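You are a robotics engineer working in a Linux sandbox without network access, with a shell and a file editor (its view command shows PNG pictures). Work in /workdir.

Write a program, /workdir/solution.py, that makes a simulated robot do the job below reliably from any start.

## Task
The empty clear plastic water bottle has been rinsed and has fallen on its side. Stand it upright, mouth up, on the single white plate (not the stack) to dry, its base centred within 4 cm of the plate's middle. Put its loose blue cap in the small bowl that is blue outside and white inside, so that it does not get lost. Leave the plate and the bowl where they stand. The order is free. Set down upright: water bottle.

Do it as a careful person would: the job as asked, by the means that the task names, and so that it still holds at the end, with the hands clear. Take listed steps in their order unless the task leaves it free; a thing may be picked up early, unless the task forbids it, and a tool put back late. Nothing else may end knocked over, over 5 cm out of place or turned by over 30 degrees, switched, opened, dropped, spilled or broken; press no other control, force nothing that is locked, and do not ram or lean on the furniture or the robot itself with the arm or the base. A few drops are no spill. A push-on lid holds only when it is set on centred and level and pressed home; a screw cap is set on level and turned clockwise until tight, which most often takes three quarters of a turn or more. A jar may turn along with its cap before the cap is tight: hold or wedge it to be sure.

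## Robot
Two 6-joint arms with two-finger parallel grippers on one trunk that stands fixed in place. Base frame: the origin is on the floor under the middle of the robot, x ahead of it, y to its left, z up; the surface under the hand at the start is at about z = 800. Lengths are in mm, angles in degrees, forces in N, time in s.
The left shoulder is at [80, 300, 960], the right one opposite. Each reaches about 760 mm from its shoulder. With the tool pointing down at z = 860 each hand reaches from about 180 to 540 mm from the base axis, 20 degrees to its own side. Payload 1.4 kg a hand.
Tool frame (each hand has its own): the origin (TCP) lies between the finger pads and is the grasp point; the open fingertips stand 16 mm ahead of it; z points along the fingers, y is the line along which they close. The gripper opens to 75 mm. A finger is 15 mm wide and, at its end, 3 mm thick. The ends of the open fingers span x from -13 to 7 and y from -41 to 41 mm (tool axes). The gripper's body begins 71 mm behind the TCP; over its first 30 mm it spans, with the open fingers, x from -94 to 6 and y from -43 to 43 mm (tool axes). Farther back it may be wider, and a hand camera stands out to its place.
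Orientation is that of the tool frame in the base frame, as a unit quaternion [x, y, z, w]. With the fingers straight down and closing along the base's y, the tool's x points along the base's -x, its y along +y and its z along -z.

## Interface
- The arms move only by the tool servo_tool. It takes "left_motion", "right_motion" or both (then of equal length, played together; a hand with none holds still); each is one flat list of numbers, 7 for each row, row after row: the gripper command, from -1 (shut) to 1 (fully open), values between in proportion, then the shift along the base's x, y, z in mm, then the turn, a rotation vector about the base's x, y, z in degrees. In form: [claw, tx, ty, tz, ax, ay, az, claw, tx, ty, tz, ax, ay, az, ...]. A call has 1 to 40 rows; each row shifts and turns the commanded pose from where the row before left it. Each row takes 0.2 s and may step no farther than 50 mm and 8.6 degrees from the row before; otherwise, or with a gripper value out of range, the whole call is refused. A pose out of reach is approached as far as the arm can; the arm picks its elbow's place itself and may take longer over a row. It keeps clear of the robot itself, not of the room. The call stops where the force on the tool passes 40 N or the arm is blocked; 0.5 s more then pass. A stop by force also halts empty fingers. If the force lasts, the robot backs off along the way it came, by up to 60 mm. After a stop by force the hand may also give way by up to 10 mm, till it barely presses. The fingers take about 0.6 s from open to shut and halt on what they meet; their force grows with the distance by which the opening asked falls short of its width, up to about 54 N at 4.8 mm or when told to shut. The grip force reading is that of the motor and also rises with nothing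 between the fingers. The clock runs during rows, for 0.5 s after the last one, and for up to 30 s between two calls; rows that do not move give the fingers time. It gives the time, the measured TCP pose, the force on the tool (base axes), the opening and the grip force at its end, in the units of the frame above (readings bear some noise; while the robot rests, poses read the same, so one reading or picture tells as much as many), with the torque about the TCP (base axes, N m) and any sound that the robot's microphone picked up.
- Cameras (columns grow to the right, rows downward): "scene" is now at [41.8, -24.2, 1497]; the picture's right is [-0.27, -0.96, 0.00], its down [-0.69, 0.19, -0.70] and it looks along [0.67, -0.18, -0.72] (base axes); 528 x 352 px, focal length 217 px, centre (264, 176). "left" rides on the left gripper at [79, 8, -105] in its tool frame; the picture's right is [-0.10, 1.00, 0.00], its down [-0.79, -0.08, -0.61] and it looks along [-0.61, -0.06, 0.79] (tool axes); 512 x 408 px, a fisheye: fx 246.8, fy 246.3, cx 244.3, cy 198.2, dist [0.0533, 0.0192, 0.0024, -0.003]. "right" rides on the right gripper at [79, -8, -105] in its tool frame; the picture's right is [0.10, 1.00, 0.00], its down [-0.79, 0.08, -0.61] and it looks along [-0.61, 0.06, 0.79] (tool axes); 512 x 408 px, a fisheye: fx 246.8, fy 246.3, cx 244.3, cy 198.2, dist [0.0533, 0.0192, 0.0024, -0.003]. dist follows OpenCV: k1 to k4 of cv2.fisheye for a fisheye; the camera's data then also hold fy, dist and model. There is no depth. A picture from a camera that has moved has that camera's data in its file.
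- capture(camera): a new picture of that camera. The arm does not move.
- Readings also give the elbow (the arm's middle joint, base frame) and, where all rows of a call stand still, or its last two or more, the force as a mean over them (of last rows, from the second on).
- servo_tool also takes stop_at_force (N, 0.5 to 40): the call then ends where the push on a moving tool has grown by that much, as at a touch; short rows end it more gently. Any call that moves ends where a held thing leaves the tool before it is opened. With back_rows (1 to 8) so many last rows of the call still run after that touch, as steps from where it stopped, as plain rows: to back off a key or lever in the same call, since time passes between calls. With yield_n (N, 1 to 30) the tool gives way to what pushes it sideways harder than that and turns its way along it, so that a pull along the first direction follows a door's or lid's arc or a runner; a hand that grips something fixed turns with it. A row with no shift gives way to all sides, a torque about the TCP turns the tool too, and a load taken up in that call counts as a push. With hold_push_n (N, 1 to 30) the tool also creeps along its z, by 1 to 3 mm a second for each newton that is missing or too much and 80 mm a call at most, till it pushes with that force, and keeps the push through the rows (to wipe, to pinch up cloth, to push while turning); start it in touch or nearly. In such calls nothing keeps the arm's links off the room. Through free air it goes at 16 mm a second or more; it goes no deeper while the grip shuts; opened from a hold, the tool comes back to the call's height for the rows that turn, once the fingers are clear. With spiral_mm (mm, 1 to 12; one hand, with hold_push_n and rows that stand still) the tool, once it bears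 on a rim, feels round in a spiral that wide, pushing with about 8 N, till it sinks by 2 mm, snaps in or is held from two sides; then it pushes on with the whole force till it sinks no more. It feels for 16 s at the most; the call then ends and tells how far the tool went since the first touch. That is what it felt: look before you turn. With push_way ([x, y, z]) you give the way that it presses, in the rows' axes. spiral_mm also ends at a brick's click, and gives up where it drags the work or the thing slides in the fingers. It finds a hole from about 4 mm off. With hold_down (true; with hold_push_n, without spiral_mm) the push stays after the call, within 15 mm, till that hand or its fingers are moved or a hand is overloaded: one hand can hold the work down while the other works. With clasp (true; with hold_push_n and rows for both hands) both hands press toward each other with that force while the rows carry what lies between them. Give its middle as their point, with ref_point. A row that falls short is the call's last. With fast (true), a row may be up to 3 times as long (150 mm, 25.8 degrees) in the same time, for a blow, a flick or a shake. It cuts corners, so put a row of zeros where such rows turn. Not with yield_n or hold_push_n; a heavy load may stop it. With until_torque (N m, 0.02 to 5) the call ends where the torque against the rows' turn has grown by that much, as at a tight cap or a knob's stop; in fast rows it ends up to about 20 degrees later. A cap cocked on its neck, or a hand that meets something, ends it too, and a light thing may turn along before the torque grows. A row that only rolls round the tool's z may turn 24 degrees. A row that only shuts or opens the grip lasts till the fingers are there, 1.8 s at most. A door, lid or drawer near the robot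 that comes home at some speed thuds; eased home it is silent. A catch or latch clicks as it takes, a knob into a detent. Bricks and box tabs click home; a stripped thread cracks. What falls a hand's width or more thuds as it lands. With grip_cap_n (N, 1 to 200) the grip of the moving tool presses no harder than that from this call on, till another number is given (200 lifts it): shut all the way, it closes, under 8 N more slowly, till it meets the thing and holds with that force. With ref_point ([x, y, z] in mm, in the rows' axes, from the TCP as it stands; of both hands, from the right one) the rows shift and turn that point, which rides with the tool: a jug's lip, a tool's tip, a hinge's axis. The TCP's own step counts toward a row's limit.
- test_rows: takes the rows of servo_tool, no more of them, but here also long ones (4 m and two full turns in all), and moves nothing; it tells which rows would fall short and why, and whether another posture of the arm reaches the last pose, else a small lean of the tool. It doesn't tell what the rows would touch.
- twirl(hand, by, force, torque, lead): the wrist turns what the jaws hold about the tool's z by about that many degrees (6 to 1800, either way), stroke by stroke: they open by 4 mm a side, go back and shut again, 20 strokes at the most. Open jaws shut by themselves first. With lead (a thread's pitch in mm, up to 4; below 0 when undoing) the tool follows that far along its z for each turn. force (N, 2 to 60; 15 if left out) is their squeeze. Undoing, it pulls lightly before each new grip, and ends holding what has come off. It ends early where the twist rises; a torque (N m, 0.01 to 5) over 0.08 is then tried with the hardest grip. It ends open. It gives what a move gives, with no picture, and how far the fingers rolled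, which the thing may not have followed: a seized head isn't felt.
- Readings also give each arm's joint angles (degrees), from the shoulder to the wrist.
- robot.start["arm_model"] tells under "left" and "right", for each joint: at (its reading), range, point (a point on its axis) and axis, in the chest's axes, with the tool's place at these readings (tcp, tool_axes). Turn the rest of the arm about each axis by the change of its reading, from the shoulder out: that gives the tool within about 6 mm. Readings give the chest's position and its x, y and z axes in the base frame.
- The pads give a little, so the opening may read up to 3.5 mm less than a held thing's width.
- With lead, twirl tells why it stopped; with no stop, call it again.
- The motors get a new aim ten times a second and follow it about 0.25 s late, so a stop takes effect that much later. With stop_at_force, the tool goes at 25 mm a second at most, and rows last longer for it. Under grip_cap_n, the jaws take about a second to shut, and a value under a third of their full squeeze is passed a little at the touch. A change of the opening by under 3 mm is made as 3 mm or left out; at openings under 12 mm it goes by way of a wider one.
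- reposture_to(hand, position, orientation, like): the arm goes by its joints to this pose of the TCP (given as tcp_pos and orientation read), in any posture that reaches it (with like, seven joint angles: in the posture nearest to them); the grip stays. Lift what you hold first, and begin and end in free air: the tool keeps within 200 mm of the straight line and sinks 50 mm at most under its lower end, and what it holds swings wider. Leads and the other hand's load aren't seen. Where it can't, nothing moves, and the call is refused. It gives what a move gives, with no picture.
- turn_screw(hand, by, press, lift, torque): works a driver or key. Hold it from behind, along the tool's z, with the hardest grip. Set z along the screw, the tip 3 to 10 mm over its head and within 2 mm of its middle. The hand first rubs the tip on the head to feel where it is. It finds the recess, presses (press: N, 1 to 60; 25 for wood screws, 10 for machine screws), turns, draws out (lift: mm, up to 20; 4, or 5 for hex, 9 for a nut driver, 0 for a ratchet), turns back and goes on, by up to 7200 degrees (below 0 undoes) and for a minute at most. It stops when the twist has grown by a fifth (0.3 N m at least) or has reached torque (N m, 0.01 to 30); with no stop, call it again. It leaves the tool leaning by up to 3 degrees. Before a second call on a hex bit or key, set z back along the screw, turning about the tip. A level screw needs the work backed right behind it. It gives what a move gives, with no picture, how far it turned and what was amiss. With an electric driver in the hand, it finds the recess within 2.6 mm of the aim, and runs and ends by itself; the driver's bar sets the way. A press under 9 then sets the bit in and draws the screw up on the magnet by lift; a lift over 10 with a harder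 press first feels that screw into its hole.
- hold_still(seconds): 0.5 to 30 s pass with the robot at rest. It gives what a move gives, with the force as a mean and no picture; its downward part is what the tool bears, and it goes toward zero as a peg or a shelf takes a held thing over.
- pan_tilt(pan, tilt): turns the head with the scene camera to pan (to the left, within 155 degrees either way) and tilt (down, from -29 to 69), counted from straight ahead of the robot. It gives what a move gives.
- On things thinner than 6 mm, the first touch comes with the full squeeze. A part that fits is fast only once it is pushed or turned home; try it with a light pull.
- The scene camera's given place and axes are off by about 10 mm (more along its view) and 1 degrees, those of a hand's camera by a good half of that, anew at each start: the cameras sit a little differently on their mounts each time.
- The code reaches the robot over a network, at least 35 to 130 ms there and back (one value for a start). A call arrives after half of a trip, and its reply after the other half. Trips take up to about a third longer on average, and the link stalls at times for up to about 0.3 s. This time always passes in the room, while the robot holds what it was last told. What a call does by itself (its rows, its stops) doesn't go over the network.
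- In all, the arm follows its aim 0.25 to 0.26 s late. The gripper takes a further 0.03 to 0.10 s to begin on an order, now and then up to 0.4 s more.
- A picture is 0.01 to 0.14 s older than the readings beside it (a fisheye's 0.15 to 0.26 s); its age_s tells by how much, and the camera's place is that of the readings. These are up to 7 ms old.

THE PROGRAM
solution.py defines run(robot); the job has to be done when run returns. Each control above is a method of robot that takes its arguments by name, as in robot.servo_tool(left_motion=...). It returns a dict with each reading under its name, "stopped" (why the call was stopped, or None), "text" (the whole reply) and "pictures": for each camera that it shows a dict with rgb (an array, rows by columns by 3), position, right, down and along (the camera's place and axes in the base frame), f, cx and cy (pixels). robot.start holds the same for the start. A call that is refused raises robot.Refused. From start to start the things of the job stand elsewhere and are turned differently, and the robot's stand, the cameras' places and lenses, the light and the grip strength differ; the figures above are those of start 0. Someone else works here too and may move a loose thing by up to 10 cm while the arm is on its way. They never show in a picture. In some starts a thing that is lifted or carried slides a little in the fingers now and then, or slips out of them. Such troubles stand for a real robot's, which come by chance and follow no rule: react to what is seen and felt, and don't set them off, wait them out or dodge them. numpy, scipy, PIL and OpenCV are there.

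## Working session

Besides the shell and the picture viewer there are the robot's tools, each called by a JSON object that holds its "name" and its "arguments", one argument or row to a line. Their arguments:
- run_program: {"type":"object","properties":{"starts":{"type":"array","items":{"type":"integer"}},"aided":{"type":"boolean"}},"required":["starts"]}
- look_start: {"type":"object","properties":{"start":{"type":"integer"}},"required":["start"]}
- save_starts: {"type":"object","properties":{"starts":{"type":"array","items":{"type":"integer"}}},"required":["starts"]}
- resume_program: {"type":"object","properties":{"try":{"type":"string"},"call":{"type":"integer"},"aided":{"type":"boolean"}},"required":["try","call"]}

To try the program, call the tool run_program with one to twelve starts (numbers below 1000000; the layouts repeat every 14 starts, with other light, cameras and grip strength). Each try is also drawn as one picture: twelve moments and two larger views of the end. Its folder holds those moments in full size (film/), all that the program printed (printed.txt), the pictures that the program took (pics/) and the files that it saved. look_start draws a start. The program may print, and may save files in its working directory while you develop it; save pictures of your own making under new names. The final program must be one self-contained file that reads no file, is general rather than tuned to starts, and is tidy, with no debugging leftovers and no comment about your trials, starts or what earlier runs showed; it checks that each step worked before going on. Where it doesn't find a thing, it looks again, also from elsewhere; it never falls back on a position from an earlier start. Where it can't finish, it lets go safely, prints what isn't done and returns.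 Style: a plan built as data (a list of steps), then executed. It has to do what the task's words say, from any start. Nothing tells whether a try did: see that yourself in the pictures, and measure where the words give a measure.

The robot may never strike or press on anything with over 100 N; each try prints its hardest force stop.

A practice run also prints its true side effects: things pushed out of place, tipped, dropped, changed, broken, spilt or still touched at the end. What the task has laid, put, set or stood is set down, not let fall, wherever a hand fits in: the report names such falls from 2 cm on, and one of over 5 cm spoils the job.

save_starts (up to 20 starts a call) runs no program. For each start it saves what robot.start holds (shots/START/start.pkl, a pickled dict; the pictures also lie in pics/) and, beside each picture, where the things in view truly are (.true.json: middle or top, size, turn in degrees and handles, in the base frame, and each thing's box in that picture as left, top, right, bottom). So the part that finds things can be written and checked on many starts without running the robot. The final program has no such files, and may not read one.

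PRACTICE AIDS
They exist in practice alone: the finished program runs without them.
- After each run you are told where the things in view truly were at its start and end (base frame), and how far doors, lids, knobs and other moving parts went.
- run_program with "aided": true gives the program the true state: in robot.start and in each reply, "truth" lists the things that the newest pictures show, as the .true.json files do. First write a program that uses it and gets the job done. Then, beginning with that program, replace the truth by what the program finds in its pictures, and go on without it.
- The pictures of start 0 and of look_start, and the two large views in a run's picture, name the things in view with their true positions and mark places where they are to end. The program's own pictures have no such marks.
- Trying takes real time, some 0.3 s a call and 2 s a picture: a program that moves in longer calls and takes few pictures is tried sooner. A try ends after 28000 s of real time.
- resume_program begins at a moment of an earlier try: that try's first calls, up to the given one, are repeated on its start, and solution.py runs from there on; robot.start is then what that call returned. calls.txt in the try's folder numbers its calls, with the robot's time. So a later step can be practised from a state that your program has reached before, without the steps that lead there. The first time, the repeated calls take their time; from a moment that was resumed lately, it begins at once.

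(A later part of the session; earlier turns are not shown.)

```bash
cd /workdir && sed -n 830,1230p solution.py
```

```text
    inwards, grasps = circle([0, 0, 0], bottle.axis, 1.0, 90), []
    for arm, grip in product(arms, grips):
        pos, rot = bottle_grasp_pose(bottle, grip, inwards)
        slack = np.minimum(arm.slack(pos, rot), arm.slack(pos - 45 * rot[..., 2], rot)).clip(max=8) + 4
        if grip in STANDING_GRIPS:
            slack = slack.clip(max=best_standing_yaw(arm, bottle.seen_from(pos[0], rot[0]))[1])
        clear = arm.room.clearance(placed(hand_points(OPEN), pos - sunk, rot), COUNTER - 4, False).clip(max=14)
        margin = np.minimum(slack, clear)
        strain = 0.02 * np.abs(arm.joints(pos, rot)[:, [0, 4]]).sum(-1)
        merit = 2 * margin + slack + clear - 6 * inwards[:, 2] - strain - grip.handicap
        best = np.argmax(merit)
        grasps.append(Grasp(merit[best], margin[best], arm, grip, inwards[best], np.clip(clear[best] - 9, 0, 5)))
    return max(grasps, key=lambda grasp: grasp.merit)


def plan_laying_pose(arms, grasp):
    """The tool's pose that lays the bottle, held by that grasp, over the plate where a standing grip can take it."""
    options = []
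    for yaw in range(0, 360, 15):
        laid = Found(grasp.arm.room.plate_floor() + (BOTTLE_RADIUS + 10) * UP - 15 * heading(yaw), heading(yaw))
        down, up = plan_bottle_grasp([grasp.arm], laid, [grasp.grip]), plan_bottle_grasp(arms, laid, STANDING_GRIPS)
        options.append((min(down.merit, up.merit) + 0.2 * up.merit, bottle_grasp_pose(laid, down.grip, down.inward)))
    return max(options, key=lambda option: option[0])[1]


def cap_grasp_pose(cap, rot, above):
    """The cap between the ends of the fingers, which stay that far above what it lies on."""
    height = above - CAP_HEIGHT / 2 - (np.array(FINGER_OUTLINE) @ np.swapaxes(rot, -1, -2))[..., 2].min(-1)
    ahead = (2.5 * rot[..., 2, 0] - height) / rot[..., 2, 2]
    return cap.centre + 2.5 * rot[..., 0] - ahead[..., None] * rot[..., 2], rot


def plan_cap_grasp(arms, room):
    """The arm and the orientation that leave most room round the cap, and show it with no dish mirrored round it."""
    cap, bowl, options = room.cap, room.bowl, []
    angles = np.array(list(product(range(-90, 91, 10), (8, 15, 22, 30, 38))))
    sight = np.array([0, 0, 16]) + np.linspace(0.2, 0.9, 12)[:, None] * CAMERA
    for arm in arms:
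        rot = np.array([pointing(arm.bearing(cap.centre) + yaw, lean) for yaw, lean in angles])
        pos = cap_grasp_pose(cap, rot, 2)[0]
        at_bowl = arm.slack(*arm.facing(bowl.at(-30), pointing(arm.bearing(bowl.centre), 15), 0))
        slack = np.minimum(arm.slack(pos, rot), arm.slack(pos + 60 * UP, rot)).clip(max=min(at_bowl + 5, 6))
        clear = room.clearance(placed(hand_points(CAP_OPENING), pos, rot), floor=0).clip(max=15)
        line = placed(sight, pos, rot)
        mirrored = cap.centre + (cap.centre - line) * [1, 1, -1]
        seen = room.clearance(np.concatenate([line, mirrored], 1), floor=0).clip(max=12)
        merit = 3 * slack + clear + 0.7 * seen - np.abs(angles - [0, 15]) @ [0.03, 0.2]
        best = np.argmax(merit)
        options.append((merit[best], slack[best], arm, rot[best]))
    _, slack, arm, rot = max(options, key=lambda option: option[0])
    if slack < -4:
        raise Setback("no grasp reaches the cap")
    return arm, rot


# ---------------------------------------------------------------- the job

# How each thing is looked for: its finders, the score that it must reach, the y beyond which the left hand looks,
# and the hand's stance: how far over the thing it aims, from what distance and with what lean.
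Kind = namedtuple("Kind", "name find fit least divide rise distance lean")


def round_finders(score, radius, height):
    return partial(find_round, score, radius, COUNTER + height), partial(fit_round, score)


PLATE = Kind("plate", *round_finders(plate_score, PLATE_RADIUS, PLATE_RIM), 0.43, -150, 40, 160, 38)
BOWL = Kind("bowl", *round_finders(bowl_score, BOWL_RADIUS, BOWL_RIM), 0.4, 50, -10, 110, 10)
CAP = Kind("cap", *round_finders(cap_score, CAP_RADIUS, CAP_HEIGHT / 2), 0.52, 50, 0, 155, 10)
BOTTLE = Kind("bottle", find_bottle, fit_bottle, 0.25, -50, 0, 170, 15)
UPRIGHT_BOTTLE = BOTTLE._replace(least=0.35, rise=-35, distance=160, lean=38)
HEAD_POSES = ((-8, 55), (4, 60), (-22, 52))
SWEEP = [np.array([x, y, COUNTER + 45.0]) for y in (-100, 100, -300, 300, -480) for x in (440, 600)]


class Job:
    """The steps of the job. Each checks its own result, and raises Setback if that is not right."""

    def __init__(self, robot):
        self.robot, self.room = robot, Room()
        self.arms = [Arm(robot, name, self.room) for name in ("left", "right")]
        self.arm, self.head_poses = self.arms[0], cycle(HEAD_POSES)
        self.hints, self.head_errors = {}, {}
        self.taken_from = self.cap_in_hand = self.label = None

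    def use(self, arm):
        if arm is not self.arm:
            self.arm.park()
        self.arm = arm
        return arm

    # Looking

    def overview(self):
        return View(self.robot.capture(camera="scene")["pictures"]["scene"])

    def survey(self):
        """Note from the head camera, with the arms out of the way, where each thing seems to be."""
        for arm in self.arms:
            arm.park()
        pan, tilt = next(self.head_poses)
        self.robot.pan_tilt(pan=pan, tilt=tilt)
        view = self.overview()
        for kind, outline in ((PLATE, None), (BOWL, BOWL_OUTLINE), (BOTTLE, BOTTLE_OUTLINE), (CAP, None)):
            fits = self.hints[kind.name] = [fit for fit in kind.find(view) if fit.score > 0.5 * kind.least]
            setattr(self.room, kind.name, fits[0] if fits else None)
            if fits and outline:
                view.hide(hull(fits[0], outline))

    def view_of(self, kind, spot):
        """Bring a hand to where it sees that spot from well above the counter, and look."""
        left, right = self.arms
        arm = self.arm if self.arm.claw == -1 else self.use(left if spot[1] > kind.divide else right)
        stances = [arm.facing(spot + kind.rise * UP, pointing(arm.bearing(spot) + yaw, kind.lean), kind.distance + back)
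                   for back in (0, 25, 50, 100) for yaw in (0, -35, 35)]
        arm.travel(*max(stances, key=lambda pose: min(
            self.room.clearance(placed(arm.points(), *pose), COUNTER + 95) - 35, 4 * arm.slack(*pose), 0)))
        return arm.look()

    def sight(self, kind, view, near, within=150):
        """Measure a thing that should be near that point, if this view shows it."""
        if kind is CAP:
            view.hide(hull(self.room.bowl, BOWL_OUTLINE))
        fits = kind.find(view, near, within)
        if not fits or fits[0].score < kind.least:
            return None
        setattr(self.room, kind.name, fits[0])
        return fits[0]

    def seek(self, kind):
        """Look at a thing with a hand's camera: where it seemed to be, else all over the counter."""
        known, hints = getattr(self.room, kind.name), self.hints[kind.name]
        for spot in [fit.centre for fit in [known, *hints[1:3]] if fit] + SWEEP:
            for _ in range(3):
                view = self.view_of(kind, spot)
                fit = self.sight(kind, view, spot)
                if not fit:
                    break
                if level_gap(fit.centre, spot) < 50:
                    if hints and level_gap(fit.centre, hints[0].centre) < 45:
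                        self.head_errors[kind.name] = (hints[0].centre - fit.centre) * [1, 1, 0]
                    return view
                spot = fit.centre
        raise Setback(f"the {kind.name} is not to be seen")

    def track(self, kind, view):
        """Measure a thing again from close by."""
        last = getattr(self.room, kind.name)
        fit = kind.fit(view, last)
        if fit.score < 0.45 * last.score or np.linalg.norm(fit.centre - last.centre) > 25:
            raise Setback(f"the {kind.name} is no longer where it was")
        setattr(self.room, kind.name, fit)
        return fit

    def check_grip(self, gaps, name):
        if not gaps[0] < self.arm.gap() < gaps[1]:
            raise Setback(f"the {name} is not in the fingers")

    # The cap

    def cap_is_in_bowl(self):
        view, bowl = self.seek(BOWL), self.room.bowl
        cap = refine(view, cap_score, Found(bowl.at(BOWL_FLOOR + CAP_HEIGHT / 2 - BOWL_RIM)), [10, 10, 3], 8)
        return cap.score > 0.7 * CAP.least and level_gap(cap.centre, bowl.centre) < 35

    def find_cap(self):
        view = self.seek(CAP)
        if self.room.plate:
            self.sight(PLATE, view, self.room.plate.centre, 60)

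    def grasp_cap(self):
        arm, rot = plan_cap_grasp(self.arms, self.room)
        self.use(arm).open(CAP_OPENING)
        arm.travel(*cap_grasp_pose(self.room.cap, rot, 65))
        for above in (22, 1.5):
            arm.slide(*cap_grasp_pose(self.track(CAP, arm.look()), rot, above))
        cap = self.track(CAP, arm.look())
        self.taken_from = pos, rot = arm.pose()
        self.cap_in_hand = cap.seen_from(pos, rot).centre * [1, 0, 1]
        arm.shut(CAP_SQUEEZE)
        self.check_grip(CAP_GAPS, "cap")
        arm.lift(45)
        self.check_grip(CAP_GAPS, "cap")

    def bowl_pose(self, above):
        """The tool's pose that holds the cap that far above the bowl's floor."""
        floor = self.room.bowl.centre + (BOWL_FLOOR - BOWL_RIM) * UP
        rot = self.arm.facing(floor + 90 * UP, pointing(self.arm.bearing(floor), 18), 0)[1]
        return floor + (CAP_HEIGHT / 2 + above) * UP - rot @ self.cap_in_hand, rot

    def carry_cap(self):
        for _ in range(3):
            aim = self.room.bowl.centre
            self.arm.travel(*self.bowl_pose(80))
            self.check_grip(CAP_GAPS, "cap")
            if not self.sight(BOWL, self.arm.look(), aim):
                self.seek(BOWL)
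            elif level_gap(self.room.bowl.centre, aim) < 20:
                return
        raise Setback("the bowl is not under the cap")

    def lower_cap(self):
        self.arm.slide(*self.bowl_pose(3))
        self.check_grip(CAP_GAPS, "cap")

    def release_cap(self):
        self.arm.open(CAP_RELEASE)
        self.arm.lift(75)
        self.arm.open()

    # The bottle

    def bottle_is_on_plate(self):
        view, plate = self.seek(PLATE), self.room.plate
        fits = find_bottle(view, plate.centre, PLATE_RADIUS, lying=False)
        if not fits or fits[0].score < UPRIGHT_BOTTLE.least:
            return False
        bottle = self.room.bottle = fits[0]
        return angle_between(bottle.axis, UP) < 7 and level_gap(bottle.at(BASE / 2), plate.centre) < 31

    def find_bottle(self):
        view = self.seek(UPRIGHT_BOTTLE if self.room.bottle and self.room.bottle.axis[2] > 0.6 else BOTTLE)
        view.hide(hull(self.room.bottle, BOTTLE_OUTLINE))
        self.sight(PLATE, view, self.room.plate.centre, 60)

    def pick_bottle(self, grips):
        grasp = plan_bottle_grasp(self.arms, self.room.bottle, grips)
        if grasp.margin < -2:
            raise Setback("no grasp reaches the bottle")
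        arm = self.use(grasp.arm)
        arm.open()
        arm.travel(*arm.facing(*bottle_grasp_pose(self.room.bottle, grasp.grip, grasp.inward), 105))
        grasp = plan_bottle_grasp([arm], self.track(BOTTLE, arm.look()), [grasp.grip])
        for distance in (52, -grasp.deeper):
            arm.slide(*arm.facing(*bottle_grasp_pose(self.room.bottle, grasp.grip, grasp.inward), distance))
            view = arm.look()
            self.track(BOTTLE, view)
        self.taken_from = pos, rot = arm.pose()
        held = self.room.bottle.seen_from(pos, rot)
        if np.linalg.norm(held.at(grasp.grip.height) - [0, 0, 5]) > 14:
            raise Setback("the bottle is not between the fingers")
        self.label = view.seen_from(pos, rot), held
        arm.shut(BOTTLE_SQUEEZE)
        arm.load, self.room.bottle = Found(held.centre * [1, 0, 1], held.axis * [1, 0, 1]), None
        self.check_grip(BOTTLE_GAPS, "bottle")
        arm.lift(50)
        self.held_bottle()
        return grasp

    def held_bottle(self):
        """Measure how the bottle sits in the fingers now."""
        self.check_grip(BOTTLE_GAPS, "bottle")
        view, pose = self.arm.look(), self.arm.pose()
        fit = follow_label(*self.label, view.seen_from(*pose))
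        if fit.score < 0.45:
            raise Setback("the bottle has shifted in the fingers")
        self.arm.load = fit
        return fit.carried(*pose)

    def bring_bottle_round(self):
        """If no standing grip can take the bottle as it lies, lay it over the plate in a handier direction."""
        if plan_bottle_grasp(self.arms, self.room.bottle, STANDING_GRIPS).margin > 0:
            return
        grasp = self.pick_bottle(TURNING_GRIPS)
        pos, rot = plan_laying_pose(self.arms, grasp)
        self.arm.travel(*self.arm.facing(pos + 30 * UP, rot, 0))
        self.held_bottle()
        self.arm.touch_down(70)
        self.release_bottle()
        self.find_bottle()

    def grasp_bottle(self):
        self.pick_bottle(STANDING_GRIPS)

    def plate_pose(self, above):
        """The tool's pose that holds the bottle upright that far above the plate's middle."""
        yaw, margin = best_standing_yaw(self.arm, self.arm.load)
        if margin < -2:
            raise Setback("the bottle cannot be stood from this grip")
        return standing_pose(self.arm.load, self.room.plate_floor() + above * UP, yaw)

    def plate_has_stayed(self):
        """The held bottle blocks the hand's camera, so the head's checks the plate, and follows it if it has moved."""
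        view, aim = self.overview(), self.room.plate
        view.pos -= np.median(list(self.head_errors.values()) or [np.zeros(3)], 0)
        for points in (hand_points(self.arm.gap()), hull(self.arm.load, BOTTLE_OUTLINE)):
            view.hide(placed(points, *self.arm.pose()))
        fits = PLATE.find(view, aim.centre, 150)
        if not fits or fits[0].score < PLATE.least:
            raise Setback("the plate is not under the bottle")
        if level_gap(fits[0].centre, aim.centre) > 18:
            self.room.plate = fits[0]
        return self.room.plate is aim

    def turn_bottle(self):
        for _ in range(3):
            self.arm.travel(*self.plate_pose(42))
            self.held_bottle()
            if self.plate_has_stayed():
                return
        raise Setback("the plate is not under the bottle")

    def lower_bottle(self):
        for _ in range(4):
            self.arm.slide(*self.plate_pose(22), pace=10, within=4)
            if angle_between(self.held_bottle().axis, UP) < 2.5:
                break
        self.arm.touch_down(60)
        if angle_between(self.held_bottle().axis, UP) > 6:
            raise Setback("the bottle leans")

    def release_bottle(self):
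        arm = self.arm
        self.room.bottle, arm.load = arm.load.carried(*arm.pose()), None
        arm.open()
        arm.back_off(70)

    # After a setback

    def holding(self):
        return self.arm.claw == -1 and self.arm.gap() > 8

    def settle(self):
        self.arm.play([np.zeros(6)] * 6)

    def take_back(self):
        """Carry a thing that is still held firmly back to where it was taken."""
        arm = self.arm
        if self.holding() and (arm.load is None or arm.gap() > BOTTLE_GAPS[0]):
            pos, rot = self.taken_from
            arm.lift(np.clip(COUNTER + 90 - arm.pose()[0][2], 5, 75))
            arm.travel(*arm.facing(pos + 45 * UP, rot, 0))
            arm.slide(pos + 20 * UP, rot, within=4)

    def set_down(self):
        if self.holding():
            self.arm.touch_down(140)

    def let_go(self):
        if self.holding():
            self.arm.open(OPEN if self.arm.load or self.arm.gap() > CAP_GAPS[1] else CAP_RELEASE)
        self.arm.load = None

    def withdraw(self):
        self.arm.back_off(70)

    def open_hand(self):
        self.arm.open()


# ---------------------------------------------------------------- the plan

Errand = namedtuple("Errand", "goal is_done steps")
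PLAN = [
    Errand("put the cap in the bowl", Job.cap_is_in_bowl,
           [Job.find_cap, Job.grasp_cap, Job.carry_cap, Job.lower_cap, Job.release_cap]),
    Errand("stand the bottle on the plate", Job.bottle_is_on_plate,
           [Job.find_bottle, Job.bring_bottle_round, Job.grasp_bottle, Job.turn_bottle, Job.lower_bottle,
            Job.release_bottle]),
]
RECOVERY = [Job.settle, Job.take_back, Job.set_down, Job.let_go, Job.withdraw, Job.open_hand]


def carry_out(job, errand, attempts):
    """Work at an errand until a look shows it done; after a setback, let go and start from a new survey."""
    for _ in range(attempts):
        try:
            if not job.hints:
                job.survey()
            if errand.is_done(job):
                return True
            for step in errand.steps:
                step(job)
            if errand.is_done(job):
                return True
            raise Setback("the result does not look right")
        except (Setback, job.robot.Refused) as setback:
            print(f"Setback while trying to {errand.goal}: {setback}")
            job.hints = {}
            for step in RECOVERY:
                with suppress(Setback, job.robot.Refused):
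                    step(job)
    return False


def run(robot):
    """Work through the plan, then through it again: a later errand may have undone an earlier one."""
    job = Job(robot)
    for errand in PLAN:
        carry_out(job, errand, attempts=4)
    undone = [errand.goal for errand in PLAN if not carry_out(job, errand, attempts=2)]
    for arm in job.arms:
        with suppress(Setback, robot.Refused):
            arm.park()
    if undone:
        print("Not done:", "; ".join(undone))
    else:
        print("Done: the bottle stands on the plate and the cap is in the bowl.")
```

{"name": "run_program", "arguments": {
  "starts": [69,70,71,72,73,74,75,76,77,78,81,82],
  "aided": false
}}

```text
start 69: the program ran to its end; ended at 125 s after 68 calls; force stops 0; side effects: none; picture: runs/015_start69/film.png
truly, at the start (base frame, mm): water bottle middle [536.0, 125.0, 832.0], turned 173.0 degrees; side plate middle [596.0, -72.0, 810.0], turned 94.0 degrees; lid middle [450.0, -200.0, 806.0], turned -90.0 degrees; rice bowl middle [507.0, -336.0, 829.0], turned 178.0 degrees; sink stopper middle [530.0, 280.0, 813.0], turned 0.0 degrees; top left unit drawer middle [499.0, 605.0, 689.0], slid to 0.0 (shut 0.0, open 273.0); blue colander middle [801.0, -396.0, 860.0], turned -90.0 degrees; sesame oil bottle middle [766.0, 491.0, 870.0], turned -30.0 degrees; bottle cap middle [766.0, 491.0, 917.0], turned -30.0 degrees; top right unit drawer middle [499.0, -675.0, 688.0], slid to 0.0 (shut 0.0, open 273.0)
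truly, at the end (base frame, mm): water bottle middle [580.0, -65.0, 913.0], turned -67.0 degrees; side plate middle [596.0, -72.0, 810.0], turned 94.0 degrees; lid middle [505.0, -336.0, 814.0], turned -111.0 degrees; rice bowl middle [507.0, -336.0, 829.0], turned 178.0 degrees; sink stopper middle [530.0, 280.0, 813.0], turned 0.0 degrees; top left unit drawer middle [499.0, 605.0, 689.0], slid to 0.0 (shut 0.0, open 273.0); top right unit drawer middle [499.0, -675.0, 688.0], slid to 0.0 (shut 0.0, open 273.0); bottle cap middle [766.0, 491.0, 917.0], turned -30.0 degrees
truly, parts that move: top left unit drawer slides from 0 (shut) to 273 (open) mm: 0 at the start, 0 to 0 on the way, 0 at the end; top right unit drawer slides from 0 (shut) to 273 (open) mm: 0 at the start, 0 to 0 on the way, 0 at the end; right sink cupboard door turns from 0 (shut) to 108 (open) degrees: 0 at the start, 0 to 0 on the way, 0 at the end; second right unit drawer slides from 0 (shut) to 273 (open) mm: 0 at the start, 0 to 0 on the way, 0 at the end; left sink cupboard door turns from 0 (shut) to 108 (open) degrees: 0 at the start, 0 to 0 on the way, 0 at the end
Done: the bottle stands on the plate and the cap is in the bowl.

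start 70: the program ran to its end; ended at 128 s after 72 calls; force stops 0; side effects: none; picture: runs/015_start70/film.png
truly, at the start (base frame, mm): water bottle middle [530.0, 135.0, 837.0], turned -100.0 degrees; side plate middle [489.0, -22.0, 810.0], turned 6.0 degrees; lid middle [450.0, -200.0, 806.0], turned -90.0 degrees; rice bowl middle [455.0, -305.0, 829.0], turned -83.0 degrees; sink stopper middle [530.0, 280.0, 813.0], turned 0.0 degrees; top left unit drawer middle [499.0, 605.0, 689.0], slid to 0.0 (shut 0.0, open 273.0); sesame oil bottle middle [766.0, 491.0, 870.0], turned -30.0 degrees; bottle cap middle [766.0, 491.0, 917.0], turned -30.0 degrees; blue colander middle [801.0, -396.0, 860.0], turned -90.0 degrees; top right unit drawer middle [499.0, -675.0, 688.0], slid to 0.0 (shut 0.0, open 273.0); vinegar bottle middle [821.0, 449.0, 880.0], turned -20.0 degrees
truly, at the end (base frame, mm): water bottle middle [483.0, -19.0, 913.0], turned -56.0 degrees; side plate middle [489.0, -22.0, 810.0], turned 6.0 degrees; lid middle [454.0, -306.0, 814.0], turned -46.0 degrees; rice bowl middle [455.0, -305.0, 829.0], turned -83.0 degrees; sink stopper middle [530.0, 280.0, 813.0], turned 0.0 degrees; top left unit drawer middle [499.0, 605.0, 689.0], slid to 0.0 (shut 0.0, open 273.0); top right unit drawer middle [499.0, -675.0, 688.0], slid to 0.0 (shut 0.0, open 273.0); bottle cap middle [766.0, 491.0, 917.0], turned -30.0 degrees
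truly, parts that move: top left unit drawer slides from 0 (shut) to 273 (open) mm: 0 at the start, 0 to 0 on the way, 0 at the end; top right unit drawer slides from 0 (shut) to 273 (open) mm: 0 at the start, 0 to 0 on the way, 0 at the end; right sink cupboard door turns from 0 (shut) to 108 (open) degrees: 0 at the start, 0 to 0 on the way, 0 at the end; left sink cupboard door turns from 0 (shut) to 108 (open) degrees: 0 at the start, 0 to 0 on the way, 0 at the end
Done: the bottle stands on the plate and the cap is in the bowl.

start 71: the program ran to its end; ended at 125 s after 69 calls; force stops 0; side effects: none; picture: runs/015_start71/film.png
truly, at the start (base frame, mm): water bottle middle [535.0, 104.0, 843.0], turned 141.0 degrees; side plate middle [538.0, 46.0, 810.0], turned 144.0 degrees; lid middle [450.0, -200.0, 806.0], turned -90.0 degrees; rice bowl middle [481.0, -373.0, 829.0], turned -103.0 degrees; sink stopper middle [530.0, 280.0, 813.0], turned 0.0 degrees; top left unit drawer middle [499.0, 605.0, 689.0], slid to 0.0 (shut 0.0, open 273.0); sesame oil bottle middle [766.0, 491.0, 870.0], turned -30.0 degrees; blue colander middle [801.0, -396.0, 860.0], turned -90.0 degrees; bottle cap middle [766.0, 491.0, 917.0], turned -30.0 degrees; top right unit drawer middle [499.0, -675.0, 688.0], slid to 0.0 (shut 0.0, open 273.0); vinegar bottle middle [821.0, 449.0, 880.0], turned -20.0 degrees
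truly, at the end (base frame, mm): water bottle middle [549.0, 43.0, 913.0], turned -72.0 degrees; side plate middle [538.0, 46.0, 810.0], turned 144.0 degrees; lid middle [483.0, -375.0, 814.0], turned -110.0 degrees; rice bowl middle [481.0, -373.0, 829.0], turned -103.0 degrees; sink stopper middle [530.0, 280.0, 813.0], turned 0.0 degrees; top left unit drawer middle [499.0, 605.0, 689.0], slid to 0.0 (shut 0.0, open 273.0); top right unit drawer middle [499.0, -675.0, 688.0], slid to 0.0 (shut 0.0, open 273.0); bottle cap middle [766.0, 491.0, 917.0], turned -30.0 degrees
truly, parts that move: top left unit drawer slides from 0 (shut) to 273 (open) mm: 0 at the start, 0 to 0 on the way, 0 at the end; top right unit drawer slides from 0 (shut) to 273 (open) mm: 0 at the start, 0 to 0 on the way, 0 at the end; right sink cupboard door turns from 0 (shut) to 108 (open) degrees: 0 at the start, 0 to 0 on the way, 0 at the end; second right unit drawer slides from 0 (shut) to 273 (open) mm: 0 at the start, 0 to 0 on the way, 0 at the end; left sink cupboard door turns from 0 (shut) to 108 (open) degrees: 0 at the start, 0 to 0 on the way, 0 at the end
Done: the bottle stands on the plate and the cap is in the bowl.

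start 72: the program ran to its end; ended at 135 s after 73 calls; force stops 0; side effects: none; picture: runs/015_start72/film.png
truly, at the start (base frame, mm): water bottle middle [580.0, 96.0, 841.0], turned -164.0 degrees; side plate middle [601.0, -49.0, 810.0], turned -46.0 degrees; lid middle [500.0, -250.0, 806.0], turned -90.0 degrees; rice bowl middle [528.0, -425.0, 829.0], turned -19.0 degrees; sink stopper middle [580.0, 230.0, 813.0], turned 0.0 degrees; top left unit drawer middle [549.0, 555.0, 689.0], slid to 0.0 (shut 0.0, open 273.0); sesame oil bottle middle [816.0, 441.0, 870.0], turned -30.0 degrees; bottle cap middle [816.0, 441.0, 917.0], turned -30.0 degrees; second left unit drawer middle [549.0, 555.0, 555.0], slid to 0.0 (shut 0.0, open 273.0)
truly, at the end (base frame, mm): water bottle middle [598.0, -46.0, 913.0], turned -66.0 degrees; side plate middle [601.0, -49.0, 810.0], turned -46.0 degrees; lid middle [524.0, -425.0, 814.0], turned -111.0 degrees; rice bowl middle [528.0, -425.0, 829.0], turned -19.0 degrees; sink stopper middle [580.0, 230.0, 813.0], turned 0.0 degrees; top left unit drawer middle [549.0, 555.0, 689.0], slid to 0.0 (shut 0.0, open 273.0)
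truly, parts that move: top left unit drawer slides from 0 (shut) to 273 (open) mm: 0 at the start, 0 to 0 on the way, 0 at the end; second left unit drawer slides from 0 (shut) to 273 (open) mm: 0 at the start, 0 to 0 on the way, 0 at the end; top right unit drawer slides from 0 (shut) to 273 (open) mm: 0 at the start, 0 to 0 on the way, 0 at the end; right sink cupboard door turns from 0 (shut) to 108 (open) degrees: 0 at the start, 0 to 0 on the way, 0 at the end; second right unit drawer slides from 0 (shut) to 273 (open) mm: 0 at the start, 0 to 0 on the way, 0 at the end; left sink cupboard door turns from 0 (shut) to 108 (open) degrees: 0 at the start, 0 to 0 on the way, 0 at the end
Done: the bottle stands on the plate and the cap is in the bowl.

start 73: the program ran to its end; ended at 126 s after 69 calls; force stops 0; side effects: none; picture: runs/015_start73/film.png
truly, at the start (base frame, mm): water bottle middle [485.0, 132.0, 834.0], turned 176.0 degrees; side plate middle [434.0, -56.0, 810.0], turned -98.0 degrees; lid middle [400.0, -200.0, 806.0], turned -90.0 degrees; rice bowl middle [472.0, -295.0, 829.0], turned 179.0 degrees; sink stopper middle [480.0, 280.0, 813.0], turned 0.0 degrees; blue colander middle [751.0, -396.0, 860.0], turned -90.0 degrees; top left unit drawer middle [449.0, 605.0, 689.0], slid to 0.0 (shut 0.0, open 273.0); sesame oil bottle middle [716.0, 491.0, 870.0], turned -30.0 degrees; bottle cap middle [716.0, 491.0, 917.0], turned -30.0 degrees; vinegar bottle middle [771.0, 449.0, 880.0], turned -20.0 degrees; bottle cap middle [771.0, 449.0, 954.0], turned -20.0 degrees; chilli oil bottle middle [763.0, 506.0, 877.0], turned -50.0 degrees; bottle cap middle [763.0, 506.0, 930.0], turned -50.0 degrees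; top right unit drawer middle [449.0, -675.0, 688.0], slid to 0.0 (shut 0.0, open 273.0); nail brush middle [630.0, -670.0, 817.0], turned -75.0 degrees; jar lid middle [738.0, 578.0, 902.0], turned -90.0 degrees
truly, at the end (base frame, mm): water bottle middle [432.0, -48.0, 913.0], turned -66.0 degrees; side plate middle [434.0, -56.0, 810.0], turned -98.0 degrees; lid middle [468.0, -294.0, 814.0], turned -105.0 degrees; rice bowl middle [472.0, -295.0, 829.0], turned 179.0 degrees; sink stopper middle [480.0, 280.0, 813.0], turned 0.0 degrees; top left unit drawer middle [449.0, 605.0, 689.0], slid to 0.0 (shut 0.0, open 273.0); bottle cap middle [716.0, 491.0, 917.0], turned -30.0 degrees; top right unit drawer middle [449.0, -675.0, 688.0], slid to 0.0 (shut 0.0, open 273.0); sesame oil bottle middle [716.0, 491.0, 870.0], turned -30.0 degrees; nail brush middle [630.0, -670.0, 817.0], turned -75.0 degrees; jar lid middle [738.0, 578.0, 902.0], turned -90.0 degrees; bottle cap middle [771.0, 449.0, 954.0], turned -20.0 degrees; bottle cap middle [763.0, 506.0, 930.0], turned -50.0 degrees; blue colander middle [751.0, -396.0, 860.0], turned -90.0 degrees
truly, parts that move: top left unit drawer slides from 0 (shut) to 273 (open) mm: 0 at the start, 0 to 0 on the way, 0 at the end; top right unit drawer slides from 0 (shut) to 273 (open) mm: 0 at the start, 0 to 0 on the way, 0 at the end; right sink cupboard door turns from 0 (shut) to 108 (open) degrees: 0 at the start, 0 to 0 on the way, 0 at the end; left sink cupboard door turns from 0 (shut) to 108 (open) degrees: 0 at the start, 0 to 0 on the way, 0 at the end
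Done: the bottle stands on the plate and the cap is in the bowl.

start 74: the program ran to its end; ended at 123 s after 69 calls; force stops 0; side effects: none; picture: runs/015_start74/film.png
truly, at the start (base frame, mm): water bottle middle [530.0, 186.0, 840.0], turned -97.0 degrees; side plate middle [489.0, 40.0, 810.0], turned -84.0 degrees; lid middle [450.0, -150.0, 806.0], turned -90.0 degrees; rice bowl middle [508.0, -336.0, 829.0], turned -169.0 degrees; sink stopper middle [530.0, 330.0, 813.0], turned 0.0 degrees; top right unit drawer middle [499.0, -625.0, 688.0], slid to 0.0 (shut 0.0, open 273.0); blue colander middle [801.0, -346.0, 860.0], turned -90.0 degrees; top left unit drawer middle [499.0, 655.0, 689.0], slid to 0.0 (shut 0.0, open 273.0); nail brush middle [680.0, -620.0, 817.0], turned -75.0 degrees; sesame oil bottle middle [766.0, 541.0, 870.0], turned -30.0 degrees; bottle cap middle [766.0, 541.0, 917.0], turned -30.0 degrees
truly, at the end (base frame, mm): water bottle middle [488.0, 46.0, 913.0], turned -47.0 degrees; side plate middle [489.0, 40.0, 810.0], turned -84.0 degrees; lid middle [505.0, -337.0, 814.0], turned -116.0 degrees; rice bowl middle [508.0, -336.0, 829.0], turned -169.0 degrees; sink stopper middle [530.0, 330.0, 813.0], turned 0.0 degrees; top right unit drawer middle [499.0, -625.0, 688.0], slid to 0.0 (shut 0.0, open 273.0); top left unit drawer middle [499.0, 655.0, 689.0], slid to 0.0 (shut 0.0, open 273.0); nail brush middle [680.0, -620.0, 817.0], turned -75.0 degrees
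truly, parts that move: top right unit drawer slides from 0 (shut) to 273 (open) mm: 0 at the start, 0 to 0 on the way, 0 at the end; top left unit drawer slides from 0 (shut) to 273 (open) mm: 0 at the start, 0 to 0 on the way, 0 at the end; right sink cupboard door turns from 0 (shut) to 108 (open) degrees: 0 at the start, 0 to 0 on the way, 0 at the end; second right unit drawer slides from 0 (shut) to 273 (open) mm: 0 at the start, 0 to 0 on the way, 0 at the end; left sink cupboard door turns from 0 (shut) to 108 (open) degrees: 0 at the start, 0 to 0 on the way, 0 at the end
Done: the bottle stands on the plate and the cap is in the bowl.

start 75: the program ran to its end; ended at 123 s after 70 calls; force stops 0; side effects: none; picture: runs/015_start75/film.png
truly, at the start (base frame, mm): water bottle middle [538.0, 197.0, 844.0], turned -166.0 degrees; side plate middle [544.0, 57.0, 810.0], turned -160.0 degrees; lid middle [450.0, -150.0, 806.0], turned -90.0 degrees; rice bowl middle [493.0, -263.0, 829.0], turned -22.0 degrees; sink stopper middle [530.0, 330.0, 813.0], turned 0.0 degrees; top right unit drawer middle [499.0, -625.0, 688.0], slid to 0.0 (shut 0.0, open 273.0); blue colander middle [801.0, -346.0, 860.0], turned -90.0 degrees; top left unit drawer middle [499.0, 655.0, 689.0], slid to 0.0 (shut 0.0, open 273.0); nail brush middle [680.0, -620.0, 817.0], turned -75.0 degrees; sesame oil bottle middle [766.0, 541.0, 870.0], turned -30.0 degrees; bottle cap middle [766.0, 541.0, 917.0], turned -30.0 degrees
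truly, at the end (base frame, mm): water bottle middle [541.0, 64.0, 913.0], turned -51.0 degrees; side plate middle [544.0, 57.0, 810.0], turned -160.0 degrees; lid middle [487.0, -264.0, 814.0], turned -86.0 degrees; rice bowl middle [493.0, -263.0, 829.0], turned -22.0 degrees; sink stopper middle [530.0, 330.0, 813.0], turned 0.0 degrees; top right unit drawer middle [499.0, -625.0, 688.0], slid to 0.0 (shut 0.0, open 273.0); top left unit drawer middle [499.0, 655.0, 689.0], slid to 0.0 (shut 0.0, open 273.0); nail brush middle [680.0, -620.0, 817.0], turned -75.0 degrees
truly, parts that move: top right unit drawer slides from 0 (shut) to 273 (open) mm: 0 at the start, 0 to 0 on the way, 0 at the end; top left unit drawer slides from 0 (shut) to 273 (open) mm: 0 at the start, 0 to 0 on the way, 0 at the end; right sink cupboard door turns from 0 (shut) to 108 (open) degrees: 0 at the start, 0 to 0 on the way, 0 at the end; left sink cupboard door turns from 0 (shut) to 108 (open) degrees: 0 at the start, 0 to 0 on the way, 0 at the end
Done: the bottle stands on the plate and the cap is in the bowl.

start 76: the program ran to its end; ended at 135 s after 72 calls; force stops 0; side effects: none; picture: runs/015_start76/film.png
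truly, at the start (base frame, mm): water bottle middle [535.0, 132.0, 834.0], turned 176.0 degrees; side plate middle [537.0, -56.0, 810.0], turned -94.0 degrees; lid middle [450.0, -200.0, 806.0], turned -90.0 degrees; rice bowl middle [550.0, -270.0, 829.0], turned -90.0 degrees; sink stopper middle [530.0, 280.0, 813.0], turned 0.0 degrees; top left unit drawer middle [499.0, 605.0, 689.0], slid to 0.0 (shut 0.0, open 273.0); sesame oil bottle middle [766.0, 491.0, 870.0], turned -30.0 degrees; blue colander middle [801.0, -396.0, 860.0], turned -90.0 degrees; bottle cap middle [766.0, 491.0, 917.0], turned -30.0 degrees; top right unit drawer middle [499.0, -675.0, 688.0], slid to 0.0 (shut 0.0, open 273.0); vinegar bottle middle [821.0, 449.0, 880.0], turned -20.0 degrees
truly, at the end (base frame, mm): water bottle middle [545.0, -50.0, 913.0], turned -61.0 degrees; side plate middle [537.0, -56.0, 810.0], turned -94.0 degrees; lid middle [551.0, -270.0, 814.0], turned -100.0 degrees; rice bowl middle [550.0, -270.0, 829.0], turned -90.0 degrees; sink stopper middle [530.0, 280.0, 813.0], turned 0.0 degrees; top left unit drawer middle [499.0, 605.0, 689.0], slid to 0.0 (shut 0.0, open 273.0); top right unit drawer middle [499.0, -675.0, 688.0], slid to 0.0 (shut 0.0, open 273.0)
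truly, parts that move: top left unit drawer slides from 0 (shut) to 273 (open) mm: 0 at the start, 0 to 0 on the way, 0 at the end; top right unit drawer slides from 0 (shut) to 273 (open) mm: 0 at the start, 0 to 0 on the way, 0 at the end; right sink cupboard door turns from 0 (shut) to 108 (open) degrees: 0 at the start, 0 to 0 on the way, 0 at the end; left sink cupboard door turns from 0 (shut) to 108 (open) degrees: 0 at the start, 0 to 0 on the way, 0 at the end
Done: the bottle stands on the plate and the cap is in the bowl.

start 77: the program ran to its end; ended at 121 s after 68 calls; force stops 0; side effects: none; picture: runs/015_start77/film.png
truly, at the start (base frame, mm): water bottle middle [537.0, 115.0, 847.0], turned 134.0 degrees; side plate middle [532.0, 35.0, 810.0], turned 60.0 degrees; lid middle [450.0, -200.0, 806.0], turned -90.0 degrees; rice bowl middle [495.0, -325.0, 829.0], turned -37.0 degrees; sink stopper middle [530.0, 280.0, 813.0], turned 0.0 degrees; top left unit drawer middle [499.0, 605.0, 689.0], slid to 0.0 (shut 0.0, open 273.0); blue colander middle [801.0, -396.0, 860.0], turned -90.0 degrees; sesame oil bottle middle [766.0, 491.0, 870.0], turned -30.0 degrees; bottle cap middle [766.0, 491.0, 917.0], turned -30.0 degrees; top right unit drawer middle [499.0, -675.0, 688.0], slid to 0.0 (shut 0.0, open 273.0)
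truly, at the end (base frame, mm): water bottle middle [525.0, 40.0, 913.0], turned -78.0 degrees; side plate middle [532.0, 35.0, 810.0], turned 60.0 degrees; lid middle [496.0, -329.0, 814.0], turned -108.0 degrees; rice bowl middle [495.0, -325.0, 829.0], turned -37.0 degrees; sink stopper middle [530.0, 280.0, 813.0], turned 0.0 degrees; top left unit drawer middle [499.0, 605.0, 689.0], slid to 0.0 (shut 0.0, open 273.0); top right unit drawer middle [499.0, -675.0, 688.0], slid to 0.0 (shut 0.0, open 273.0); bottle cap middle [766.0, 491.0, 917.0], turned -30.0 degrees
truly, parts that move: top left unit drawer slides from 0 (shut) to 273 (open) mm: 0 at the start, 0 to 0 on the way, 0 at the end; top right unit drawer slides from 0 (shut) to 273 (open) mm: 0 at the start, 0 to 0 on the way, 0 at the end; right sink cupboard door turns from 0 (shut) to 108 (open) degrees: 0 at the start, 0 to 0 on the way, 0 at the end; second right unit drawer slides from 0 (shut) to 273 (open) mm: 0 at the start, 0 to 0 on the way, 0 at the end; left sink cupboard door turns from 0 (shut) to 108 (open) degrees: 0 at the start, 0 to 0 on the way, 0 at the end
Done: the bottle stands on the plate and the cap is in the bowl.

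start 78: the program ran to its end; ended at 121 s after 68 calls; force stops 0; side effects: none; picture: runs/015_start78/film.png
truly, at the start (base frame, mm): water bottle middle [532.0, 86.0, 836.0], turned -179.0 degrees; side plate middle [567.0, -74.0, 810.0], turned -145.0 degrees; lid middle [450.0, -250.0, 806.0], turned -90.0 degrees; rice bowl middle [504.0, -385.0, 829.0], turned 138.0 degrees; sink stopper middle [530.0, 230.0, 813.0], turned 0.0 degrees; top left unit drawer middle [499.0, 555.0, 689.0], slid to 0.0 (shut 0.0, open 273.0); sesame oil bottle middle [766.0, 441.0, 870.0], turned -30.0 degrees; bottle cap middle [766.0, 441.0, 917.0], turned -30.0 degrees; blue colander middle [801.0, -446.0, 860.0], turned -90.0 degrees; second left unit drawer middle [499.0, 555.0, 555.0], slid to 0.0 (shut 0.0, open 273.0); vinegar bottle middle [821.0, 399.0, 880.0], turned -20.0 degrees; bottle cap middle [821.0, 399.0, 954.0], turned -20.0 degrees; chilli oil bottle middle [813.0, 456.0, 877.0], turned -50.0 degrees; bottle cap middle [813.0, 456.0, 930.0], turned -50.0 degrees
truly, at the end (base frame, mm): water bottle middle [559.0, -71.0, 913.0], turned -64.0 degrees; side plate middle [567.0, -74.0, 810.0], turned -145.0 degrees; lid middle [504.0, -384.0, 814.0], turned -108.0 degrees; rice bowl middle [504.0, -385.0, 829.0], turned 138.0 degrees; sink stopper middle [530.0, 230.0, 813.0], turned 0.0 degrees; top left unit drawer middle [499.0, 555.0, 689.0], slid to 0.0 (shut 0.0, open 273.0); bottle cap middle [766.0, 441.0, 917.0], turned -30.0 degrees
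truly, parts that move: top left unit drawer slides from 0 (shut) to 273 (open) mm: 0 at the start, 0 to 0 on the way, 0 at the end; second left unit drawer slides from 0 (shut) to 273 (open) mm: 0 at the start, 0 to 0 on the way, 0 at the end; top right unit drawer slides from 0 (shut) to 273 (open) mm: 0 at the start, 0 to 0 on the way, 0 at the end; right sink cupboard door turns from 0 (shut) to 108 (open) degrees: 0 at the start, 0 to 0 on the way, 0 at the end; second right unit drawer slides from 0 (shut) to 273 (open) mm: 0 at the start, 0 to 0 on the way, 0 at the end; left sink cupboard door turns from 0 (shut) to 108 (open) degrees: 0 at the start, 0 to 0 on the way, 0 at the end
Done: the bottle stands on the plate and the cap is in the bowl.

start 81: the program ran to its end; ended at 126 s after 68 calls; force stops 0; side effects: none; picture: runs/015_start81/film.png
truly, at the start (base frame, mm): water bottle middle [535.0, 132.0, 834.0], turned 176.0 degrees; side plate middle [548.0, -67.0, 810.0], turned 91.0 degrees; lid middle [450.0, -200.0, 806.0], turned -90.0 degrees; rice bowl middle [514.0, -329.0, 829.0], turned 73.0 degrees; sink stopper middle [530.0, 280.0, 813.0], turned 0.0 degrees; top left unit drawer middle [499.0, 605.0, 689.0], slid to 0.0 (shut 0.0, open 273.0); sesame oil bottle middle [766.0, 491.0, 870.0], turned -30.0 degrees; blue colander middle [801.0, -396.0, 860.0], turned -90.0 degrees; bottle cap middle [766.0, 491.0, 917.0], turned -30.0 degrees; top right unit drawer middle [499.0, -675.0, 688.0], slid to 0.0 (shut 0.0, open 273.0); vinegar bottle middle [821.0, 449.0, 880.0], turned -20.0 degrees
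truly, at the end (base frame, mm): water bottle middle [560.0, -66.0, 913.0], turned -61.0 degrees; side plate middle [548.0, -67.0, 810.0], turned 91.0 degrees; lid middle [511.0, -329.0, 814.0], turned -108.0 degrees; rice bowl middle [514.0, -329.0, 829.0], turned 73.0 degrees; sink stopper middle [530.0, 280.0, 813.0], turned 0.0 degrees; top left unit drawer middle [499.0, 605.0, 689.0], slid to 0.0 (shut 0.0, open 273.0); top right unit drawer middle [499.0, -675.0, 688.0], slid to 0.0 (shut 0.0, open 273.0)
truly, parts that move: top left unit drawer slides from 0 (shut) to 273 (open) mm: 0 at the start, 0 to 0 on the way, 0 at the end; top right unit drawer slides from 0 (shut) to 273 (open) mm: 0 at the start, 0 to 0 on the way, 0 at the end; right sink cupboard door turns from 0 (shut) to 108 (open) degrees: 0 at the start, 0 to 0 on the way, 0 at the end; second right unit drawer slides from 0 (shut) to 273 (open) mm: 0 at the start, 0 to 0 on the way, 0 at the end; left sink cupboard door turns from 0 (shut) to 108 (open) degrees: 0 at the start, 0 to 0 on the way, 0 at the end
Done: the bottle stands on the plate and the cap is in the bowl.

start 82: the program ran to its end; ended at 121 s after 64 calls; force stops 0; side effects: none; picture: runs/015_start82/film.png
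truly, at the start (base frame, mm): water bottle middle [538.0, 114.0, 848.0], turned 131.0 degrees; side plate middle [538.0, 31.0, 810.0], turned -107.0 degrees; lid middle [450.0, -200.0, 806.0], turned -90.0 degrees; rice bowl middle [534.0, -305.0, 829.0], turned -179.0 degrees; sink stopper middle [530.0, 280.0, 813.0], turned 0.0 degrees; top left unit drawer middle [499.0, 605.0, 689.0], slid to 0.0 (shut 0.0, open 273.0); sesame oil bottle middle [766.0, 491.0, 870.0], turned -30.0 degrees; blue colander middle [801.0, -396.0, 860.0], turned -90.0 degrees; bottle cap middle [766.0, 491.0, 917.0], turned -30.0 degrees; top right unit drawer middle [499.0, -675.0, 688.0], slid to 0.0 (shut 0.0, open 273.0); vinegar bottle middle [821.0, 449.0, 880.0], turned -20.0 degrees
truly, at the end (base frame, mm): water bottle middle [528.0, 36.0, 913.0], turned -73.0 degrees; side plate middle [538.0, 31.0, 810.0], turned -107.0 degrees; lid middle [533.0, -305.0, 814.0], turned -105.0 degrees; rice bowl middle [534.0, -305.0, 829.0], turned -179.0 degrees; sink stopper middle [530.0, 280.0, 813.0], turned 0.0 degrees; top left unit drawer middle [499.0, 605.0, 689.0], slid to 0.0 (shut 0.0, open 273.0); top right unit drawer middle [499.0, -675.0, 688.0], slid to 0.0 (shut 0.0, open 273.0); bottle cap middle [766.0, 491.0, 917.0], turned -30.0 degrees
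truly, parts that move: top left unit drawer slides from 0 (shut) to 273 (open) mm: 0 at the start, 0 to 0 on the way, 0 at the end; top right unit drawer slides from 0 (shut) to 273 (open) mm: 0 at the start, 0 to 0 on the way, 0 at the end; right sink cupboard door turns from 0 (shut) to 108 (open) degrees: 0 at the start, 0 to 0 on the way, 0 at the end; left sink cupboard door turns from 0 (shut) to 108 (open) degrees: 0 at the start, 0 to 0 on the way, 0 at the end
Done: the bottle stands on the plate and the cap is in the bowl.
```

```bash
cd /workdir && cmp solution.py clean.py && echo "solution.py == clean.py" && ls runs | tail -14 && for d in runs/015_*; do echo "$d: $(cat $d/printed.txt | tr '\n' '|')"; done
python - <<'E'
import numpy as np
d={69:((580,-65),(596,-72),(505,-336),(507,-336)),70:((483,-19),(489,-22),(454,-306),(455,-305)),71:((549,43),(538,46),(483,-375),(481,-373)),
72:((598,-46),(601,-49),(524,-425),(528,-425)),73:((432,-48),(434,-56),(468,-294),(472,-295)),74:((488,46),(489,40),(505,-337),(508,-336)),
75:((541,64),(544,57),(487,-264),(493,-263)),76:((545,-50),(537,-56),(551,-270),(550,-270)),77:((525,40),(532,35),(496,-329),(495,-325)),
78:((559,-71),(567,-74),(504,-384),(504,-385)),81:((560,-66),(548,-67),(511,-329),(514,-329)),82:((528,36),(538,31),(533,-305),(534,-305))}
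for k,(b,p,c,w) in d.items(): print(k,'bottle off plate centre %.1f'%np.hypot(*np.subtract(b,p)),' cap off bowl centre %.1f'%np.hypot(*np.subtract(c,w)))
E
```

```text
solution.py == clean.py
014_start67
014_start68
015_start69
015_start70
015_start71
015_start72
015_start73
015_start74
015_start75
015_start76
015_start77
015_start78
015_start81
015_start82
runs/015_start69: Done: the bottle stands on the plate and the cap is in the bowl.|
runs/015_start70: Done: the bottle stands on the plate and the cap is in the bowl.|
runs/015_start71: Done: the bottle stands on the plate and the cap is in the bowl.|
runs/015_start72: Done: the bottle stands on the plate and the cap is in the bowl.|
runs/015_start73: Done: the bottle stands on the plate and the cap is in the bowl.|
runs/015_start74: Done: the bottle stands on the plate and the cap is in the bowl.|
runs/015_start75: Done: the bottle stands on the plate and the cap is in the bowl.|
runs/015_start76: Done: the bottle stands on the plate and the cap is in the bowl.|
runs/015_start77: Done: the bottle stands on the plate and the cap is in the bowl.|
runs/015_start78: Done: the bottle stands on the plate and the cap is in the bowl.|
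runs/015_start81: Done: the bottle stands on the plate and the cap is in the bowl.|
runs/015_start82: Done: the bottle stands on the plate and the cap is in the bowl.|
69 bottle off plate centre 17.5  cap off bowl centre 2.0
70 bottle off plate centre 6.7  cap off bowl centre 1.4
71 bottle off plate centre 11.4  cap off bowl centre 2.8
72 bottle off plate centre 4.2  cap off bowl centre 4.0
73 bottle off plate centre 8.2  cap off bowl centre 4.1
74 bottle off plate centre 6.1  cap off bowl centre 3.2
75 bottle off plate centre 7.6  cap off bowl centre 6.1
76 bottle off plate centre 10.0  cap off bowl centre 1.0
77 bottle off plate centre 8.6  cap off bowl centre 4.1
78 bottle off plate centre 8.5  cap off bowl centre 1.0
81 bottle off plate centre 12.0  cap off bowl centre 3.0
82 bottle off plate centre 11.2  cap off bowl centre 1.0
```

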